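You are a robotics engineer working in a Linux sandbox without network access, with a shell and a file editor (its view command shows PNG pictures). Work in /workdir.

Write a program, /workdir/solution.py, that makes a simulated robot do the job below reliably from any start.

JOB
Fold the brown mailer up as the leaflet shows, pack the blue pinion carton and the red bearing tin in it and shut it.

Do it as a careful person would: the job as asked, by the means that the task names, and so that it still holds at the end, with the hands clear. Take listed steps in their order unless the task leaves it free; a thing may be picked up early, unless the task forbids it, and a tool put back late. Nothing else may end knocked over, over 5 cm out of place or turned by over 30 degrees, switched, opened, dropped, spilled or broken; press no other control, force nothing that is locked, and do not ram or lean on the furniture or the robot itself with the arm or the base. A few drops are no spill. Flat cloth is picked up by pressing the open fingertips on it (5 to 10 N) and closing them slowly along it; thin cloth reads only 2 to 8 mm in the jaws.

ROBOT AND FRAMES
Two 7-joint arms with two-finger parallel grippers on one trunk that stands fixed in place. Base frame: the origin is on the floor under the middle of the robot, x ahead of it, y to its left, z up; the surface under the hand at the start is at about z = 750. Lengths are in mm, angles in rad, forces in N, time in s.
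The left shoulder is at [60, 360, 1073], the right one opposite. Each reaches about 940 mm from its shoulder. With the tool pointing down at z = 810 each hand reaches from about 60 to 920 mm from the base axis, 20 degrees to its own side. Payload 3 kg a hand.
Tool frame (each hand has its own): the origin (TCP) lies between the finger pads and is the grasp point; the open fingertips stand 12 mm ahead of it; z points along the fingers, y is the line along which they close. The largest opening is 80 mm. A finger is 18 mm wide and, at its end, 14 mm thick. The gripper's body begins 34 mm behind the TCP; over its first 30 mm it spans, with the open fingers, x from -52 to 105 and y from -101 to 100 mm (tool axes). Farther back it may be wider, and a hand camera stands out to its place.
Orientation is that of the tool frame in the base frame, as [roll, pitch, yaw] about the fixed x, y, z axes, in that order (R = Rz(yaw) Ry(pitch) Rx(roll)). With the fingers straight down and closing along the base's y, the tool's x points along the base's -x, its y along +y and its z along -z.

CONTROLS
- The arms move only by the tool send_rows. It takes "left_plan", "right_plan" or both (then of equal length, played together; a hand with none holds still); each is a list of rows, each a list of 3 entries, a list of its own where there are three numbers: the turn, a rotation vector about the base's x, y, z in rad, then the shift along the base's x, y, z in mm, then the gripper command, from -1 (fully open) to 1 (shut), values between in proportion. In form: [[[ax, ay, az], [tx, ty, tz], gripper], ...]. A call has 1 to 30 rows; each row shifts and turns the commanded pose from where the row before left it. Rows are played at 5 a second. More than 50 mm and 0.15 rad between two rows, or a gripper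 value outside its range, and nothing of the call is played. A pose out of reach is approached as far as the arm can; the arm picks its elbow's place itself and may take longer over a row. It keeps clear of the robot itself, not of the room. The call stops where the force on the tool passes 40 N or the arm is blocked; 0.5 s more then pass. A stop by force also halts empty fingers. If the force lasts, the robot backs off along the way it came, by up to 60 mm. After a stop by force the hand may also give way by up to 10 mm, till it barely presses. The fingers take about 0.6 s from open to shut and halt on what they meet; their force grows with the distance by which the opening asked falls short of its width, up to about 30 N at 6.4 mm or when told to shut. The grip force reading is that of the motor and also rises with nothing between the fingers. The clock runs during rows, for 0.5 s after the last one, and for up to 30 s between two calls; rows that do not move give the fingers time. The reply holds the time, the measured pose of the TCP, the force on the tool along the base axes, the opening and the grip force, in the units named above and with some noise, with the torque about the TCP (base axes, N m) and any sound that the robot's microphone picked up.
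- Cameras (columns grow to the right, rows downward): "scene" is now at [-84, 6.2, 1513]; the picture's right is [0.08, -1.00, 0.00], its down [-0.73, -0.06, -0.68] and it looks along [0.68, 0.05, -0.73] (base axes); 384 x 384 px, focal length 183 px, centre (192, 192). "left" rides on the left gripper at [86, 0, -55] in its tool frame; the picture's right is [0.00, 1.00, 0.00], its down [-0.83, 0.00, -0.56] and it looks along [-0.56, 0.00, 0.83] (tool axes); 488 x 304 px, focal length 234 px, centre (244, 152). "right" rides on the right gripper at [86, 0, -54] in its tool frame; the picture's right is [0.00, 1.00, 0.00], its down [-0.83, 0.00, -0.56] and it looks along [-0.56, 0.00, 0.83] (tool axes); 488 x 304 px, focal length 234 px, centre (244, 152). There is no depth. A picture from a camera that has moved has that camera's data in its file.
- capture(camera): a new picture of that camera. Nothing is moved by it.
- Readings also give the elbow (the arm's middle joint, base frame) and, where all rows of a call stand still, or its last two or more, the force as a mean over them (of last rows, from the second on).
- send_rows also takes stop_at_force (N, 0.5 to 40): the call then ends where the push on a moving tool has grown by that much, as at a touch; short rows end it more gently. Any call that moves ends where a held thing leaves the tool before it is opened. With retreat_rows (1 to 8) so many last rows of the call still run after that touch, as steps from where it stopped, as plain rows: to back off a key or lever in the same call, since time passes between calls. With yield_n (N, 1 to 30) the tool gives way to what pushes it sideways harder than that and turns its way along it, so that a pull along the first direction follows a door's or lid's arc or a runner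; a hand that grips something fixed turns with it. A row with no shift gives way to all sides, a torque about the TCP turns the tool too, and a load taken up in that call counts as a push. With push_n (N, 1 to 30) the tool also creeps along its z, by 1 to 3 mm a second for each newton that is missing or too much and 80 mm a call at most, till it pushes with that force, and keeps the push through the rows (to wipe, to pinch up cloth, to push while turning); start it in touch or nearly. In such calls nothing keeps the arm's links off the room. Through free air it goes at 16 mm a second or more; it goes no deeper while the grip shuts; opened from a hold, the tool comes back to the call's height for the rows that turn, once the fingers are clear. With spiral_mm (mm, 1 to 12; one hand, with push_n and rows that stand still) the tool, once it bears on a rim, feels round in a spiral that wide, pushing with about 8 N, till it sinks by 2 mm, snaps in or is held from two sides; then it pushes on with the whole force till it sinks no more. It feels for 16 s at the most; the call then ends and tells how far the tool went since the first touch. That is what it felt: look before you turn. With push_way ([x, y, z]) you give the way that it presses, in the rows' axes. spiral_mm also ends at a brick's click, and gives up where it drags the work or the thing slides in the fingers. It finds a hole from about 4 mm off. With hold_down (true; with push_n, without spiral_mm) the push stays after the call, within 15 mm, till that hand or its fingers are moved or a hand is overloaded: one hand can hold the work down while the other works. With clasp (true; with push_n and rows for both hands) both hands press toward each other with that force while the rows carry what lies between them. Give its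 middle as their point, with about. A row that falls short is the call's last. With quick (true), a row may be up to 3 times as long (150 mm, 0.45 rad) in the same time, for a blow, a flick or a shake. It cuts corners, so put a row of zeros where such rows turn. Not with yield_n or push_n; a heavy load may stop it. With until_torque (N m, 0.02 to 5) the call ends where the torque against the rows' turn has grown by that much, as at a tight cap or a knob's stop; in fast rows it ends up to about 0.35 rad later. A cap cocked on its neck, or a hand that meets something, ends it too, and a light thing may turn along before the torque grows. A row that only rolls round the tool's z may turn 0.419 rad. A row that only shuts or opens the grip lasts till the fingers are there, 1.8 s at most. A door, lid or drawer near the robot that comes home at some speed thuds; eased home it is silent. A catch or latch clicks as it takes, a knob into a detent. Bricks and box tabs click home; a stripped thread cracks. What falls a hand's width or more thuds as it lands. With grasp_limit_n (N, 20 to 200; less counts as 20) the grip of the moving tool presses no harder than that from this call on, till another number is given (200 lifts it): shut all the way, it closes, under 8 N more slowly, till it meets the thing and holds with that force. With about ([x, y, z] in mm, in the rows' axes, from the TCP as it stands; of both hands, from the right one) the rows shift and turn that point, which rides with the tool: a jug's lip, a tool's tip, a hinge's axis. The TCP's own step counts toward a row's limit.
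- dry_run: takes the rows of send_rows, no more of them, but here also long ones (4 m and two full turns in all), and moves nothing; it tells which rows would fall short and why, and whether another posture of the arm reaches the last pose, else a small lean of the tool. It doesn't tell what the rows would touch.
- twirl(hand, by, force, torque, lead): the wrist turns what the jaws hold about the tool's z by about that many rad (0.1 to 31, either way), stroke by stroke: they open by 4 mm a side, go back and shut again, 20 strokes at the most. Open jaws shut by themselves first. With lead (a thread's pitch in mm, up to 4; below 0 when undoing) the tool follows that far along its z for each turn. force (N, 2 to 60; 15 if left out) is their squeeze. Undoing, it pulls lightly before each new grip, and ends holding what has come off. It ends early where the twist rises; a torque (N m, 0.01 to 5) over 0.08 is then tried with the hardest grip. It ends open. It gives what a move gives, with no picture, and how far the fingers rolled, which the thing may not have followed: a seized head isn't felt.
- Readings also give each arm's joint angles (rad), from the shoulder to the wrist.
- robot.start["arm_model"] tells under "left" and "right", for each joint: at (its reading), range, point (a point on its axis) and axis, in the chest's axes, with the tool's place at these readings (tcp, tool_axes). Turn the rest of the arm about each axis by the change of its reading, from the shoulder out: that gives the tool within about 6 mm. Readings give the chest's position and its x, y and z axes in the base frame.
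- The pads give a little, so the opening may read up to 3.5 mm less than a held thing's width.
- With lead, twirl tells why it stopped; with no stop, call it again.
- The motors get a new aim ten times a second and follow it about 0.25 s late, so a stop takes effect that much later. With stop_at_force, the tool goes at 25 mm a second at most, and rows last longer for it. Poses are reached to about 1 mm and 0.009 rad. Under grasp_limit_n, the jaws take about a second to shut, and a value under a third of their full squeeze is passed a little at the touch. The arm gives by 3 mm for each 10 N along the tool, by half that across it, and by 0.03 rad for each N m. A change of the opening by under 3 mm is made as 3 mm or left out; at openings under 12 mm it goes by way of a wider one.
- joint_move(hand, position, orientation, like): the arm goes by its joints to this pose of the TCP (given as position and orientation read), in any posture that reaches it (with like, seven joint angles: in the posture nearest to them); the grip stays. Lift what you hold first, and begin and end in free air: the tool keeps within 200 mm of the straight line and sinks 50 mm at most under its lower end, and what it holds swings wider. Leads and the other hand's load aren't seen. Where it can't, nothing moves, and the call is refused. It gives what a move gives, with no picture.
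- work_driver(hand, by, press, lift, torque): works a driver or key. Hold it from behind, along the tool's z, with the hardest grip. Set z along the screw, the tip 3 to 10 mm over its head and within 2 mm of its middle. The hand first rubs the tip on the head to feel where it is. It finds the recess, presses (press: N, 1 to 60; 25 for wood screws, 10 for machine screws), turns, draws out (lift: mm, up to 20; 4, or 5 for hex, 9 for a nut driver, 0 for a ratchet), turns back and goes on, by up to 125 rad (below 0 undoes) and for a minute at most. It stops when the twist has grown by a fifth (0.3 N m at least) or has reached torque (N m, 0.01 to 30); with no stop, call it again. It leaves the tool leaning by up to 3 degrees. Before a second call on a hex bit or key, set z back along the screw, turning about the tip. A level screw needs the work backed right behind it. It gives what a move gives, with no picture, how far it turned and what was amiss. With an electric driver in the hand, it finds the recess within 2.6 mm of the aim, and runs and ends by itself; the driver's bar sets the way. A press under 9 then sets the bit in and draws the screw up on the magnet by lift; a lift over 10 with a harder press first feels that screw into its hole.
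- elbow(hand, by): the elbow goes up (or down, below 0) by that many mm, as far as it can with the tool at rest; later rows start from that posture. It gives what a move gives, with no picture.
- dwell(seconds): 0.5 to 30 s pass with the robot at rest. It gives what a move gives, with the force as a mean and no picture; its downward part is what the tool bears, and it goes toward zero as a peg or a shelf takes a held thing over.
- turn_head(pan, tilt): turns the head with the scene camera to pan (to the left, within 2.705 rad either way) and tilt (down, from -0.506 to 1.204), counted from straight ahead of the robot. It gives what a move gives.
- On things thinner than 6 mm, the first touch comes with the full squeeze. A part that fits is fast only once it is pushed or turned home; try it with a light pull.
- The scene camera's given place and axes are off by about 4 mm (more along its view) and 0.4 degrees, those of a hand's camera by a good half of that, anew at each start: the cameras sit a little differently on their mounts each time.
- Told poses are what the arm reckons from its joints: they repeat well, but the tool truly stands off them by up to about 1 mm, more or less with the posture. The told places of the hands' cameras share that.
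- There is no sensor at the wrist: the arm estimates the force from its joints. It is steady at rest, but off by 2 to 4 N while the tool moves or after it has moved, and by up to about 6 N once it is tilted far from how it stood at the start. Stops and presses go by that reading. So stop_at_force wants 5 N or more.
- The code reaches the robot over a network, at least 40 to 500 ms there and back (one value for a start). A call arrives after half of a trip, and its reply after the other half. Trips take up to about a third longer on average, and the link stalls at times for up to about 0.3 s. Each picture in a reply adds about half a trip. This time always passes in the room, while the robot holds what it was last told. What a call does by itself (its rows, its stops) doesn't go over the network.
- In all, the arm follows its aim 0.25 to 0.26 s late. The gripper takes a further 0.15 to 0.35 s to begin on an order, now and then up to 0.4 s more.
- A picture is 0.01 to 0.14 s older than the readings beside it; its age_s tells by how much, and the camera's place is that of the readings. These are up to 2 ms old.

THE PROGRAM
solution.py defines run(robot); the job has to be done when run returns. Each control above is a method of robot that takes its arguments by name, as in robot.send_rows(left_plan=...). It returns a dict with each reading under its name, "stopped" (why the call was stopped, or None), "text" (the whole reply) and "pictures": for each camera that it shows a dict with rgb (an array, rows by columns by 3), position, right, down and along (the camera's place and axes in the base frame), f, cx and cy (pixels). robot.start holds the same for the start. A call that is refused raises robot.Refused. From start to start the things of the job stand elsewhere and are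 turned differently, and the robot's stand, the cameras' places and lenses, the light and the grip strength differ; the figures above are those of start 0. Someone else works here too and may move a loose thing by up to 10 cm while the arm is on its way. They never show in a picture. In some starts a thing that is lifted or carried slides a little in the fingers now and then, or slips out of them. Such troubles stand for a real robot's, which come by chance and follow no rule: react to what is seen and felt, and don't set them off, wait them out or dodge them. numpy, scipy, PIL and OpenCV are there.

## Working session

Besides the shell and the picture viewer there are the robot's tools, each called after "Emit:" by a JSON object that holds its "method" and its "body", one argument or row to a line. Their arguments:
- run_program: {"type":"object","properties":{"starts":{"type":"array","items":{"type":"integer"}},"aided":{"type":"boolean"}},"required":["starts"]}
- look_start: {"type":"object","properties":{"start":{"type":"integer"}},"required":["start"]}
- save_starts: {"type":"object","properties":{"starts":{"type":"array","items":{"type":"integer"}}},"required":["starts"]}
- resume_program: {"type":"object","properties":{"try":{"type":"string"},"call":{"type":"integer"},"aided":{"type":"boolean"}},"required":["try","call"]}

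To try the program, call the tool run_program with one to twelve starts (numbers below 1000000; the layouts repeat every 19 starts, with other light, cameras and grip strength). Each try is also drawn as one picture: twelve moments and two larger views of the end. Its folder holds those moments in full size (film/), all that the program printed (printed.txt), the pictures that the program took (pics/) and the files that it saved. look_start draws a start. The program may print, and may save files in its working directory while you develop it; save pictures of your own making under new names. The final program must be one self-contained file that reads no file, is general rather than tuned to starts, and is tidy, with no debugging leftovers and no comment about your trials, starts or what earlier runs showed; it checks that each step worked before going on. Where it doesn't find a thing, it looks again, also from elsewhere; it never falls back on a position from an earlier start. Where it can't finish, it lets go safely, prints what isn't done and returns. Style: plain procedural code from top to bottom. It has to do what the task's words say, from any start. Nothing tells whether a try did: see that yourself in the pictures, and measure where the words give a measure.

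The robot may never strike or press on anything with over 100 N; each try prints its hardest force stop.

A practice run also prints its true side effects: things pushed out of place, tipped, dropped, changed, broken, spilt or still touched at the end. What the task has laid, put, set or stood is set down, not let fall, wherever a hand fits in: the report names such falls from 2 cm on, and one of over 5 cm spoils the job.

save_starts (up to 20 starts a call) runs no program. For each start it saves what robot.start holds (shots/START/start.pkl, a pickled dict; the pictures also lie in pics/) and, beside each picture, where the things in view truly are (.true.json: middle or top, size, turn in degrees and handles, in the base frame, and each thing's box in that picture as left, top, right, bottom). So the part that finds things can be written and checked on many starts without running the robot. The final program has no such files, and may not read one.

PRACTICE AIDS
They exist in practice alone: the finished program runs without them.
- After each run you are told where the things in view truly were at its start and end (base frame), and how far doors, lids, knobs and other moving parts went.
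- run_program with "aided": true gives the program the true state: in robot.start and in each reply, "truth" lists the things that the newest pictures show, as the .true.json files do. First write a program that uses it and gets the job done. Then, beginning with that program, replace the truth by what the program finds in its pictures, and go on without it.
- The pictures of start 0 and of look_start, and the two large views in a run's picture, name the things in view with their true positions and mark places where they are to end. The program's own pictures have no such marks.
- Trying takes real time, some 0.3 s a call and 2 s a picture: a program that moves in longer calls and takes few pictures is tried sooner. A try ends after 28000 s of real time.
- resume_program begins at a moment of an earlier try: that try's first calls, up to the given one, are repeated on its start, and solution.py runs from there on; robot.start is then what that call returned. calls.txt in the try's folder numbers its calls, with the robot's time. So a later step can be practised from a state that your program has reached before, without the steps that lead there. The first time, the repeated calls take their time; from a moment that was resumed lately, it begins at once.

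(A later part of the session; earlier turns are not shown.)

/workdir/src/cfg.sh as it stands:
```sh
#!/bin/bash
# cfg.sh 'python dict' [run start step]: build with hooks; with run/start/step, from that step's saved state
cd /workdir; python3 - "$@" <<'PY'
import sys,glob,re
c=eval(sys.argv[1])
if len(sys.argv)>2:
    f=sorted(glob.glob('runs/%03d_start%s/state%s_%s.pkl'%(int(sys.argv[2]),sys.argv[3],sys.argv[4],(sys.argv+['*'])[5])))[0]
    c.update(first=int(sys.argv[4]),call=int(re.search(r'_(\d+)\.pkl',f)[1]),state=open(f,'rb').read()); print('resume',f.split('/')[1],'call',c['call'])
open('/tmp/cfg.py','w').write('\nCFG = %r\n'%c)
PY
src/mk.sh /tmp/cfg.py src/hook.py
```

```bash
cd /workdir; sed -n 470,910p src/d_steps.py; cat src/hook.py
```

```text
    def held(outer, inner, gap=0):
        return side_chain(side, outer, outer + (inner - outer) / 4, inner, 45), axes(-way(inner, side * V), -U), gap

    hold_front(-side)
    if now.mailer[hand + " outer wall"] > 35:
        return
    if now.mailer[hand + " inner wall"] < 50:
        crease_inner(side)
    travel(side, backed(held(0, 88, 80), 90), held(0, 88), held(92, 106), backed(held(58, 100), 60))
    move(side, [held(0, 88, 80)], step=25)
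    grip(side, 60, 40, 25, 15, 8, 0)
    move(side, [held(*q) for q in between((0, 88), (92, 106), 14)], step=10)
    wait(4)
    move(side, [held(*q) for q in between((92, 106), (58, 100), 6)], step=12)
    grip(side, 60)
    move(side, [backed(aimed(side), 60)])
    expect({hand + " outer wall": 50, hand + " wall top": 10, hand + " inner wall": 32})
    travel(side, over_side(side))
    look(side, unsure={hand + " outer wall": (0, 90)})
    if now.mailer[hand + " outer wall"] < 35:
        raise Stuck(f"the {hand} outer wall does not stay up")


def hold_ears(side):
    """Press on the top edges of this side's ears, which stands the front and back walls upright."""
    front, back = now.mailer["front"], now.mailer["back"]
    R = leaning(side * V, 14, side * V)

    def contact(wall):
        return 51.5 + 63.2 * cos(wall + 22.3), 1.5 + 63.2 * sin(wall + 22.3)

    def astride(wall, depth, tilt=0):
        reach, z = contact(wall)
        spin = turn(V, np.degrees(np.arctan2(tilt, 2 * reach)))
        return put((0, 0, 12), across(side, 80.5, z + tilt / 2 - depth), spin @ R, 2 * reach - 14)

    def on_back(wall, depth):
        (u, z), (u0, z0) = contact(wall), contact(front)
        return shifted(astride(front, depth, 5), vec(u - u0, 0, z - z0))

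    travel(side, on_back(back, -80), astride(89, 6))
    move(side, [on_back(back, -5)], rest=2)
    trim(side)
    move(side, [on_back(back, 2.5)], step=2, rest=1)
    move(side, [on_back(wall, 2.5) for wall in np.linspace(back, front, 4)], step=3, rest=1)
    move(side, [astride(front, 3.5)], twist=1.1, rest=1)
    for wall in between(front, 89, 4):
        move(side, [astride(wall, 3.5)], rest=1)
    move(side, [astride(89, 6)], step=1, rest=1)
    now.holding[side] = now.aim[side]
    expect({"front": 88, "back": 89}, 4)


def roll_side(side, before_seating=None):
    """Roll the inner wall over the ears between the two fingers, and press its tab into the slot."""
    hand, out = HAND[side], side * V

    def rolling(outer, inner):
        point = side_chain(side, outer, outer + min(65, 0.45 * (inner - outer)), inner, 38) + 1.5 * way(inner - 90, out)
        v, z = abs(point[1]), point[2]
        if inner < 138:
            return put((0, 27.5 * side, 12), across(side, v + 32, z - 45), leaning(out, 55, -U), 55)
        rise, run = z - min(50, z), 85.7 - v
        gap = np.hypot(rise, run)
        return put((0, gap / 2 * side, 12), across(side, 85.7, min(50, z)),
                   leaning(out, np.degrees(np.arctan2(rise, run)), -U), gap)

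    def seating(z, gap, tilt=6):
        return put((0, 0, -34), across(side, 78.2, z + 46), leaning(out, -tilt, -U), gap)

    start = rolling(52, 95)
    travel(side, shifted(start, across(side, 40, 90)), start, *[rolling(90, a) for a in range(138, 263, 31)],
           seating(100, 0))
    move(side, [shifted(start, across(side, 40, 3))], step=25)
    move(side, [rolling(*q) for q in ((52, 95), (60, 105), (70, 115), (80, 126), (90, 138))], step=8, rest=1)
    move(side, [rolling(90, a) for a in (150, 162, 174, 186, 198)], step=5, twist=5.7, rest=1)
    move(side, [rolling(90, a) for a in (210, 222, 236, 250)], step=3, rest=1)
    if before_seating:
        before_seating()
    move(side, [rolling(90, 262)], step=3, rest=1)
    heard = move(side, [seating(21, 15)], step=2, twist=1.7, rest=3) + grip(side, 12) + grip(side, 9)
    for z in (13, 10, 8, 6, 4, 2):
        if "click" not in heard:
            heard += move(side, [seating(z, 9)], step=1.5, rest=1, retries=0)
    move(side, [seating(19, 9)], step=2, rest=1)
    grip(side, 20)
    heard += move(side, [seating(8.5, 20)], step=1.5, rest=3, retries=0)
    move(side, [seating(19, 20)], step=2, rest=1)
    grip(side, 36)
    move(side, [seating(100, 36, 0)])
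    expect({f"{hand} {part}": 90 for part in ("front ear", "back ear", "outer wall", "wall top", "inner wall")}, 0.5)
    if "click" not in heard:
        raise Stuck(f"the {hand} inner wall's tab did not click into its slot")


def fold_left_side():
    raise_side(1)
    let_front(-1)
    travel(-1, over_side(-1))
    look(-1, 1)
    hold_ears(-1)
    roll_side(1)
    release(-1)
    expect({"front": 88.5, "back": 88.5}, 1.5)
    travel(-1, over_side(-1))
    look(-1)


def fold_right_side():
    raise_side(-1)
    roll_side(-1, lambda: let_front(1))
    expect({"front": 89, "back": 89}, 0.5)
    for side in HAND:
        travel(side, over_side(side))
    look(1, -1)


# ---------------------------------------------------------------- packing

def picking(side):
    """The pose that takes an item by its upper half; the carton across its width."""
    if ITEMS[side].shape is CARTON:
        R = turn(Z, (now.items[side]["yaw"] - now.mailer["yaw"] + 90) % 180 - 90) @ leaning(-side * V, 5, -U)
    else:
        R = leaning(side * V, 0, side * V)
    return item_spot(side) + 20.5 * Z, R, ITEMS[side].width + 16


def make_room(side):
    """Slide the box away from an item until the hand that takes it is clear of walls and wings."""
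    p, R, _ = picking(side)

    def room(shift):
        return room_for_hand([to_base(p + across(side, shift, rise), R) for rise in range(0, 150, 25)], 70)

    shift = next((shift for shift in range(0, 200, 10) if room(shift) > 8), 200)
    if shift:
        slide(side, vec(now.mailer["x"], now.mailer["y"] - side * (shift + 10)))


def pick_up(side):
    """Come down on an item, looking again on the way, and take it. False if it isn't in the fingers."""
    travel(side, shifted(picking(side), 130 * Z), picking(side), (vec(0, 200 * side, 100), UPRIGHT, 0), dropping(side))
    for height, leeway in ((28, 12), (0, 5)):
        spot = item_spot(side)
        seen = find_item(side, pictures(HAND[side]), now.items[side], 24)
        if not seen or np.linalg.norm(item_spot(side) - spot) > leeway:
            return False
        move(side, [shifted(picking(side), height * Z)], step=10 + height / 2, rest=2, retries=0)
    grip(side, 0)
    return abs(opening(side) - ITEMS[side].width + 1) < 4


def dropping(side):
    """As low in this side's half of the box as the hand can go."""
    return vec(4, 28 * side, 40.5), leaning(-side * V, 5, -U), 0


def slipped(side):
    """How far towards the lid the item sits off the middle of the fingers that hold it over the box."""
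    shape, colour = ITEMS[side].shape, ITEMS[side].colour
    pic, = pictures(HAND[side])
    p, R = measured(side)
    fits = []
    for shift in range(-16, 17, 8):
        x, y, z = p + R @ vec(shift, 0, 20.5 - ITEMS[side].base)
        guess = {"x": x, "y": y, "z": z - TABLE, "yaw": now.mailer["yaw"]}
        fits.append(refine(shape, colour, guess, [pic], {"x": 5, "y": 2, "z": 4}))
    best = max(fits, key=lambda fit: stands_out(shape, colour, fit, pic))
    return -(frame(best)[1] - p) @ R[:, 0] if stands_out(shape, colour, best, pic) > 0.5 else 0


def set_down(side):
    """Carry the held item into the box and let go of it there. False if it is lost on the way."""
    width = ITEMS[side].width
    start, drop = aimed(side), dropping(side)
    for poses in ([shifted(start, 30 * Z)], [shifted(start, 85 * Z)],
                  [(vec(0, start[0][1], 105), UPRIGHT, 0), shifted(drop, 62 * Z)]):
        move(side, poses, step=20, rest=1, retries=0)
        if opening(side) < width - 8:
            return False
    drop = shifted(drop, -slipped(side) * U)
    move(side, [shifted(drop, 62 * Z), drop], step=15, rest=2, retries=0)
    move(side, [opened(shifted(aimed(side), -1.5 * side * V), width + 4)], rest=3)
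    move(side, [shifted(aimed(side), across(side, -2.5, 30)), (vec(3, 28 * side, 130), UPRIGHT, width + 4)], step=20)
    return True


def pack(side):
    """Pick an item off the table and set it down in this side's half of the box."""
    for _ in range(6):
        seek_item(side)
        look(1, -1)
        if in_box(side):
            return
        make_room(side)
        if pick_up(side) and set_down(side) and find_packed(side):
            return
        grip(side, 80)
        lift(side, max(0, 150 - aimed(side)[0][2]))
    raise Stuck(f"the {ITEMS[side].name} could not be put into the box")


# ---------------------------------------------------------------- closing
# From here on, lid is the lid's direction (90 upright, 180 shut) and tuck its fold against the lid.

LID_HINGE = vec(52.3, 0, 62.5)


def lid_angles():
    return now.mailer["back"] + now.mailer["lid"], now.mailer["tuck"]


def on_tuck(side, lid, tuck, gap=0):
    """The tuck between the fingers from its side."""
    point = LID_HINGE + 55 * side * V + 99.6 * way(lid) + 34 * way(lid + tuck)
    return point, axes(-cos(60) * way(lid + tuck) - sin(60) * side * V, way(lid + tuck)), gap


def take_tuck(side, *keys):
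    """Take the tuck where the first pair of angles (lid, tuck) has it, and swing it through the others."""
    travel(side, backed(on_tuck(side, *keys[0], 50), 80), *[on_tuck(side, *key) for key in keys],
           backed(on_tuck(side, *keys[-1]), 90))
    move(side, [on_tuck(side, *keys[0], 50)], step=20)
    grip(side, 35, 20, 10, 0)
    for a, b in zip(keys, keys[1:]):
        move(side, [on_tuck(side, *q) for q in between(a, b, 6)], step=10, rest=1)


def hold_lid(side):
    """Press down along the upright lid, which holds both it and the box."""
    move(side, [shifted(aimed(side), -5.5 * Z)], step=1.5, rest=2)
    now.holding[side] = now.aim[side]


def let_tuck(side):
    if now.holding.pop(side, None):
        move(side, [shifted(aimed(side), 5 * Z)], step=2)
    grip(side, 50)
    move(side, [backed(aimed(side), 90)])


def fold_wing(side):
    """Push a wing of the upright lid round, well past square."""
    out, name = side * V, HAND[side] + " wing"
    R = axes(-cos(22) * out - sin(22) * Z, Z)

    def push(angle, off=0):
        radius, thickness = (44, 14) if angle <= 90 else (30, 0)
        inward = radius * sin(angle) - (1.5 + off) * cos(angle)
        gap = 55 if angle < 115 else 2 * (inward - 5.8)
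        point = LID_HINGE + 62 * Z + (72 + radius * cos(angle) + (1.5 + off) * sin(angle)) * out
        return put((8.8, 0, 12), point + (gap / 2 + thickness - inward) * U, R, gap)

    travel(side, shifted(push(0, 12), across(side, 70, 40)), push(90), push(157),
           shifted(push(90), across(side, 70, 60)))
    expect({"lid": now.mailer["lid"], "tuck": now.mailer["tuck"]})
    look(side)
    move(side, [shifted(push(0, 12), 40 * out), push(0, 12)], step=25, rest=1)
    move(side, [push(a) for a in range(0, 91, 15)], step=10)
    move(side, [push(105), push(120)], step=6, rest=2)
    for angle in (135, 147, 157):
        move(side, [push(angle)], step=3, rest=2)
    wait(2)
    move(side, [push(a) for a in (147, 135, 120, 105)] + [push(90, 15)], step=6)
    move(side, [shifted(push(90, 15), across(side, 70, 60))], step=15, rest=1)
    expect({name: 91, "lid": now.mailer["lid"], "tuck": now.mailer["tuck"]})
    look(side, unsure={name: (0, 120)})
    if now.mailer[name] < 75:
        raise Stuck(f"the {name} does not stay folded")


def see_open_lid():
    expect({"lid": -9, "tuck": 48})
    for side in HAND:
        travel(side, over_side(side, 20, 190, 260))
    look(1, -1, unsure={"lid": (-50, 50)})


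def fold_lid_flaps():
    """Crease the tuck, stand the lid up by it and fold both wings; the hands take turns at the tuck."""
    park(-1)
    travel(1, over_side(1))
    look(1)
    hold_front(-1)
    look(1)
    lid, tuck = lid_angles()
    take_tuck(1, (lid, tuck), (lid, 100), (60, 55), (94, 42))
    hold_lid(1)
    let_front(-1)
    expect({"front": 89, "back": 90.5}, 0.5)
    expect({"lid": 1, "tuck": 44})
    fold_wing(-1)
    take_tuck(-1, lid_angles())
    hold_lid(-1)
    let_tuck(1)
    fold_wing(1)
    let_tuck(-1)
    see_open_lid()


def hold_box():
    """Press the box to the table by the outer edge of its left wall, where the lid and its wing pass clear."""
    corner = put((-2, 0, 12), vec(0, 84.7, 62.5), leaning(V, 38, V), 0)
    travel(1, shifted(corner, vec(0, 40, 60)), corner)
    move(1, [shifted(corner, vec(0, 15, 20)), shifted(corner, 4 * Z)], rest=3)
    idle = force(1)[2]
    move(1, [shifted(corner, -5 * Z)], step=2, rest=1)
    missing = np.clip(21 + idle - force(1)[2], 0, 15)
    move(1, [shifted(aimed(1), -0.3 * missing * Z)], step=1.5, rest=1)
    now.holding[1] = now.aim[1]


def reopen_lid():
    """Bend a half shut lid back by its tuck: the tuck can only be steered in against the spring of an upright lid."""
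    lid, tuck = lid_angles()
    hold_box()
    take_tuck(-1, (lid, tuck), (90, tuck), (43, tuck), (80, tuck))
    let_tuck(-1)
    release(1)
    see_open_lid()


def shut_lid():
    """Bring the lid down by its tuck with one finger, steer the tuck in, and press it home with the other."""
    R, jaw = leaning(-U, 15, -V), way(15)

    def at_tuck(lid, tuck, gap=80, off=0):
        radius, thickness = (42, 14) if lid + tuck <= 195 else (28, 0)
        point = LID_HINGE - 15 * V + 99.6 * way(lid) + radius * way(lid + tuck) + (1.5 + off) * way(lid + tuck - 90)
        return put((0, 0, 12), point + (gap / 2 + thickness) * jaw, R, gap)

    def at_lid(lid, gap=80):
        point = LID_HINGE - 15 * V + 52.7 * way(lid) + 1.5 * way(lid - 90)
        return put((0, 0, 12), point - gap / 2 * jaw, R, gap)

    lid, tuck = lid_angles()
    tucked = lid > 150 and tuck > 76
    if lid > 96 and not tucked:
        reopen_lid()
    hold_box()
    if not tucked:
        start = lid_angles()
        travel(-1, shifted(at_tuck(*start, off=10), 50 * Z), at_tuck(138, 112), at_lid(184))
        move(-1, [at_tuck(*start, off=10)], step=20)
        keys = [start, (112, 82), (138, 112), (152, 112), (159, 109)]
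        for a, b, count, step in zip(keys, keys[1:], (5, 6, 3, 2), (8, 8, 5, 5)):
            if "stopped" in move(-1, [at_tuck(*q) for q in between(a, b, count)], step=step, rest=1, retries=0):
                raise Stuck("the hold on the box was lost before the tuck was in")
        move(-1, [at_tuck(159, 109, gap) for gap in np.linspace(80, 48.4, 12)], rest=3)
        move(-1, [at_lid(159, gap) for gap in np.linspace(48.4, 80, 12)], rest=3)
    else:
        travel(-1, shifted(at_lid(159), 60 * Z), at_lid(184))
    move(-1, [at_lid(lid) for lid in (166, 173, 178, 181, 184)], step=2, rest=2)
    lift(-1, 80)
    release(1)
    expect({"lid": 91, "tuck": 88}, 4)
    for side in HAND:
        travel(side, over_side(side))
    look(1, -1, unsure={"lid": (0, 92), "tuck": (40, 100)})
    lid, tuck = lid_angles()
    if lid < 174 or tuck < 76:
        raise Stuck("the lid does not stay shut with its tuck inside")


# ---------------------------------------------------------------- the job

def let_go():
    """Open both hands where they are and take them up."""
    now.holding.clear()
    for side in HAND:
        move(side, [opened(aimed(side), min(80, opening(side) + 30))], rest=4, retries=1)
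    for side in HAND:
        move(side, [backed(aimed(side), 40)], step=10, retries=0)
        move(side, [shifted(aimed(side), max(0, 220 - aimed(side)[0][2]) * Z)], retries=0)


def wake(robot):
    now.robot = robot
    now.reading = dict(robot.start)
    now.mount = {camera: np.zeros(7) for camera in ("scene", *HAND.values())}
    now.aim = {side: (*measured(side), min(80, opening(side))) for side in HAND}
    now.trim = {side: np.zeros(3) for side in HAND}


def take_stock(unsure):
    """After a mishap: let go, draw both hands back and see how things stand."""
    let_go()
    for side in HAND:
        park(side)
    look(1, -1, unsure=unsure)


def side_folds(hand):
    return {hand + " outer wall": (0, 90), hand + " wall top": (0, 90), hand + " inner wall": (0, 130),
            "front": (60, 90), "back": (50, 90)}


def ear_folds(hand):
    return {"front": (60, 90), hand + " front ear": (0, 110), hand + " back ear": (0, 110)}


LID_FOLDS = {"lid": (-60, 92), "tuck": (0, 100), "left wing": (0, 100), "right wing": (0, 100)}

# Each step with the folds that it may leave anywhere within a range if it goes wrong.
STEPS = [("finding the mailer", survey, {}),
         ("raising the front wall", fold_front, {"front": (0, 110)}),
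         ("bringing the blank within reach", bring_near, {"front": (50, 110)}),
         ("raising the back wall", fold_back, {"back": (0, 100), "lid": (-60, 20), "tuck": (0, 80)}),
         ("turning the right ears in", fold_right_ears, ear_folds("right")),
         ("turning the left ears in", lambda: fold_ears(1), ear_folds("left")),
         ("rolling the left side wall", fold_left_side, side_folds("left")),
         ("rolling the right side wall", fold_right_side, side_folds("right")),
         ("packing the pinion carton", lambda: pack(1), {}),
         ("packing the bearing tin", lambda: pack(-1), {}),
         ("folding the lid's flaps", fold_lid_flaps, LID_FOLDS),
         ("shutting the lid", shut_lid, LID_FOLDS)]


def run(robot):
    wake(robot)
    for index, (_, step, unsure) in enumerate(STEPS):
        for attempt in range(4):
            try:
                if attempt:
                    take_stock(unsure)
                step()
                break
            except (Stuck, robot.Refused) as reason:
                print(f"Trouble: {reason}.")
        else:
            print("Not done: " + ", ".join(name for name, _, _ in STEPS[index:]) + ".")
            let_go()
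            return
    print("The mailer is folded, packed and shut.")

# ======== practice hooks ========
import pickle, time, traceback
np.set_printoptions(precision=1, suppress=True, linewidth=250)
CFG = dict(globals().get('CFG', {}))
D = SimpleNamespace(n=CFG.get('call', 0), truth={}, shots=[], looks=[], step='', fresh={}, places={})
TN = {'front wall':'front','back wall':'back','lid':'lid','tuck flap':'tuck'}
for _h in ('left','right'):
    TN.update({f'{_h} {k}':f'{_h} {k}' for k in ('front ear','back ear','outer wall','wall top','inner wall')}); TN[_h+' lid wing']=_h+' wing'
AB = lambda n: {'front':'F','back':'B','lid':'L','tuck':'t'}.get(n) or n[0]+{'front ear':'fe','back ear':'be','outer wall':'O','wall top':'T','inner wall':'I','wing':'w'}.get(n.split(' ',1)[-1], n[1:])
def log(*a):
    with open('log.txt','a') as f: print(*a, file=f)
def true_angles(T): return {v:T['brown mailer '+k]['now'] for k,v in TN.items() if 'brown mailer '+k in T}
def true_state(T, base):
    an = true_angles(T); s = {**base, **an}; names = list(MAILER)
    P = placed(MAILER, {**s,'x':0,'y':0,'yaw':0}); m=[]; w=[]
    piv = {'front':(-51.5,0),'back':(51.5,0),'lid':(112.5,0)}
    for h,sg in (('left',1),('right',-1)): piv.update({h+' front ear':(-82.8,80*sg),h+' back ear':(82.8,80*sg),h+' outer wall':(0,83.2*sg),h+' wall top':(0,144.2*sg),h+' inner wall':(0,151.1*sg)})
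    if an.get('back',base['back'])<3: piv.update({'tuck':(212.1,0),'left wing':(160.6,72),'right wing':(160.6,-72)})
    def known(n): return n=='floor' or ((n in an or base[n]==0) and known(MAILER[n].parent))
    for k,v in TN.items():
        t=T.get('brown mailer '+k)
        if t and v in piv and known(MAILER[v].parent):
            R,o=P[names.index(MAILER[v].parent)]; m.append(complex(*(R@vec(*piv[v],1.5)+o)[:2])); w.append(complex(*t['pivot'][:2]))
    if 'brown mailer' in T: m.append(0j); w.append(complex(*T['brown mailer']['centre'][:2]))
    if len(m)>=3:
        m=np.array(m);w=np.array(w); a=np.angle(np.sum((w-w.mean())*np.conj(m-m.mean()))); o=w.mean()-m.mean()*np.exp(1j*a)
        s.update(x=o.real,y=o.imag,yaw=np.degrees(a))
    return s, an, len(m)
_call = call
def call(name, **k):
    D.n += 1
    try: r = _call(name, **k)
    except now.robot.Refused as e: log(D.n, 'REFUSED', name, e); raise
    T = {t['name']:t for t in r.get('truth',[])}; D.truth = T
    if name=='capture': D.fresh.update(T); D.shots.append((k['camera'], r['pictures'][k['camera']], {a:b for a,b in now.reading.items() if a.startswith(('left_','right_'))})); return r
    fr = traceback.extract_stack()[:-1]; who = [f.name for f in fr if f.name not in ('play','send','spare_elbow','take_up','swing','<genexpr>','move','grip','lift','travel','wait','<lambda>','park')][-1]
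    s = '%d %s%s t=%.0f' % (D.n, who, {'joint_move':'.J','dwell':'.W','elbow':'.E'}.get(name,''), r['clock'])
    for side,h in HAND.items():
        if (h+'_plan' in k or k.get('hand')==h) and now.mailer:
            s += ' %s p%s F%s g%.0f' % (h[0], to_mailer(measured(side)[0])[0].round(), force(side).round(), opening(side))
    for side in now.holding:
        if HAND[side]+'_plan' not in k: s += ' H%.0f' % force(side)[2]
    for n in ('blue pinion carton','red bearing tin','brown mailer'):
        if n in T:
            c = vec(*T[n]['centre']); o = D.places.get(n)
            if o is not None and np.linalg.norm(c-o)>(15 if n[:2]=='br' else 4) and who not in ('set_down','slide'): log(D.n, 'SHIFT', who, n, o, c, T[n]['tilt'])
            D.places[n] = c
    if r['left_elbow'][1]>410: s += ' ELBOW%.0f' % r['left_elbow'][1]
    if name=='joint_move' or r['stopped']: s += ' q' + ','.join('%.1f'%q for q in r[(k.get('hand') or list(k)[0][:-5])+'_joint angles']) if name!='dwell' else ''
    if r['stopped']: s += ' STOP ' + str(r['stopped'])[:110]
    ex = [l[l.find('(row'):][:70] if 'out of reach' in l else l[:90] for l in r['text'].split('\n') if not l.startswith(('left_','right_','clock','chest','head','left joints','right joints','truth','stops so far','stopped in'))]
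    s += ' |' + ''.join(' %s=%.0f' % (AB(n),a) for n,a in true_angles(T).items() if abs(a)>1.5)
    t = T.get('brown mailer')
    if t and now.mailer: s += ' | %s y%.0f t%s' % (to_mailer(vec(*t['centre']))[0].round(), t['yaw']+90-now.mailer['yaw'], t['tilt'])
    log(s, *ex); return r
_look = look
def look(*sides, unsure=None):
    unsure = unsure or {}
    D.fresh = {}; D.shots = []; before = dict(now.mailer); spread = dict(now.spread); t0 = time.process_time(); err = None
    try: moved = _look(*sides, unsure=unsure)
    except Stuck as e: err = e
    est = dict(now.mailer); s = '%d LOOK %s %s %.1fs' % (D.n, traceback.extract_stack()[-2].name, ''.join(c[0][0] for c in D.shots), time.process_time()-t0)
    true, an, k = true_state(D.fresh, before if CFG.get('truth') or err else est)
    if D.fresh:
        s += ' d(%.1f %.1f %.1f)n%d' % (est['x']-true['x'], est['y']-true['y'], est['yaw']-true['yaw'], k)
        s += ''.join(' %s=%.0f%+.0f' % (AB(n), a, est[n]-a) for n,a in an.items() if abs(a)>2 or abs(est[n])>2)
    else: s += ' (%.1f %.1f %.1f)' % (est['x'],est['y'],est['yaw']) + ''.join(' %s=%.0f' % (AB(n),est[n]) for n in TN.values() if abs(est[n])>2)
    log(s, 'LOST' if err else 'moved %.1f' % moved)
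    D.looks.append(dict(n=D.n, shots=D.shots, before=before, spread=spread, unsure=unsure, est=est, true=dict(true), known=list(an), mount=dict(now.mount), grey=dict(now.grey), who=traceback.extract_stack()[-2].name, sides=sides))
    bad = err or (k>=3 and max(abs(est[c]-true[c]) for c in 'xy')>3.5) or abs(est['yaw']-true['yaw'])>2 or any(abs(est[n]-a)>9 for n,a in an.items())
    if CFG.get('guard') and bad: log('   OVERRIDE')
    if D.fresh and (CFG.get('truth') or CFG.get('guard') and bad):
        now.mailer = true; now.spread = {n:min(v,3) for n,v in now.spread.items()}
        return np.linalg.norm(frame(true)[1]-frame(before)[1])+abs(true['yaw']-before['yaw'])
    if err: raise err
    return moved
_glance = glance
def glance(side, panel):
    D.fresh = {}; D.shots = []; before = dict(now.mailer); a = _glance(side, panel); true, an, k = true_state(D.fresh, now.mailer)
    log(D.n, 'GLANCE', panel, '%.0f' % a, an.get(panel))
    D.looks.append(dict(n=D.n, shots=D.shots, before=before, panel=panel, est=dict(now.mailer), true=dict(true), known=list(an), mount=dict(now.mount), grey=dict(now.grey), who='glance'))
    if CFG.get('guard') and panel in an and abs(a-an[panel])>9: log('   OVERRIDE'); a = now.mailer[panel] = an[panel]
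    return a
_find_item = find_item
_slipped = slipped
def slipped(side):
    D.fresh = {}; D.shots = []; d = _slipped(side); t = D.fresh.get(ITEMS[side].name)
    log(D.n, 'SLIPPED %.1f' % d, t and ((vec(*t['centre'])-measured(side)[0]) @ measured(side)[1], t['tilt']))
    D.looks.append(dict(n=D.n, who='held', side=side, shots=D.shots, true=t, before=dict(now.mailer), mount=dict(now.mount), grey=dict(now.grey)))
    return d
def find_item(side, pics, around, distance, floor=0):
    seen = _find_item(side, pics, around, distance, floor); t = D.fresh.get(ITEMS[side].name); s = now.items[side] if seen else None
    log(D.n, 'ITEM', ITEMS[side].name, s and vec(s['x'],s['y'],s['z'],s['yaw']), t and (t['centre'],t['yaw'],t['tilt']))
    D.looks.append(dict(n=D.n, who='item', side=side, shots=D.shots[-len(pics):], around=around, distance=distance, est=s, true=t, before=dict(now.mailer), mount=dict(now.mount), grey=dict(now.grey)))
    return seen
def _wrap(i, name, f, unsure):
    def g():
        if i < CFG.get('first', 0) or i > CFG.get('last', 99): return
        if i: pickle.dump({k:v for k,v in vars(now).items() if k not in ('robot','reading')}, open('state%d_%d.pkl' % (i, D.n), 'wb'))
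        log('== %d %s call %d t=%.0f' % (i, name, D.n, now.reading['clock']))
        try: f()
        except Stuck as e: log('STUCK', e); raise
        finally:
            if i==0:
                true = true_state(D.fresh, now.mailer)[0]
                log('SURVEY', vec(*[now.mailer[k] for k in ('x','y','yaw')]), 'd', vec(*[now.mailer[k]-true[k] for k in ('x','y','yaw')]), *[str(now.mount[h].round(2).tolist()) for h in HAND.values()])
                D.looks.append(dict(n=D.n, who='survey', shots=D.shots, true=true, est=dict(now.mailer)))
            pickle.dump(D.looks, open('looks.pkl','wb'))
    return name, g, unsure
STEPS = [_wrap(i, *s) for i, s in enumerate(STEPS)]
_wake = wake
def wake(robot):
    _wake(robot)
    if 'state' in CFG: vars(now).update(pickle.loads(CFG['state']))
```

```bash
cd /workdir; rm -rf /tmp/src_050; cp -r src /tmp/src_050; src/cfg.sh "{}"; awk 'length>120' src/a_head.py src/b_move.py src/c_see.py src/d_steps.py | head; cat dev/sum.sh dev/tl.sh
```

```text
#!/bin/bash
# sum.sh RUN 'pattern' starts...
cd /workdir; r=$(printf %03d $1); p="$2"; shift 2
for d in ${@:-$(ls -d runs/${r}_start* | sed 's/.*start//')}; do echo "--- $d"; grep -E "$p" runs/${r}_start$d/log.txt | cut -c1-${W:-200}; done
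#!/bin/bash
# tl.sh RUN START: compact log of the lid steps
sed -E 's/ [lr][fb]e=[0-9+-]+//g; s/ [lr][OTIw]=[0-9+-]+//g; s/ q[-0-9.,]+//; s/ [FB]=(89|9[01]) / /g; s/ [FB]=(89|9[01]) / /g; s/the force on the tool passed its limit at//; s/\(the readings[^|]*//' /workdir/runs/$(printf %03d $1)_start$2/log.txt | grep -v "\.J t\|let_go t\|^$" | cut -c1-${W:-120}
```

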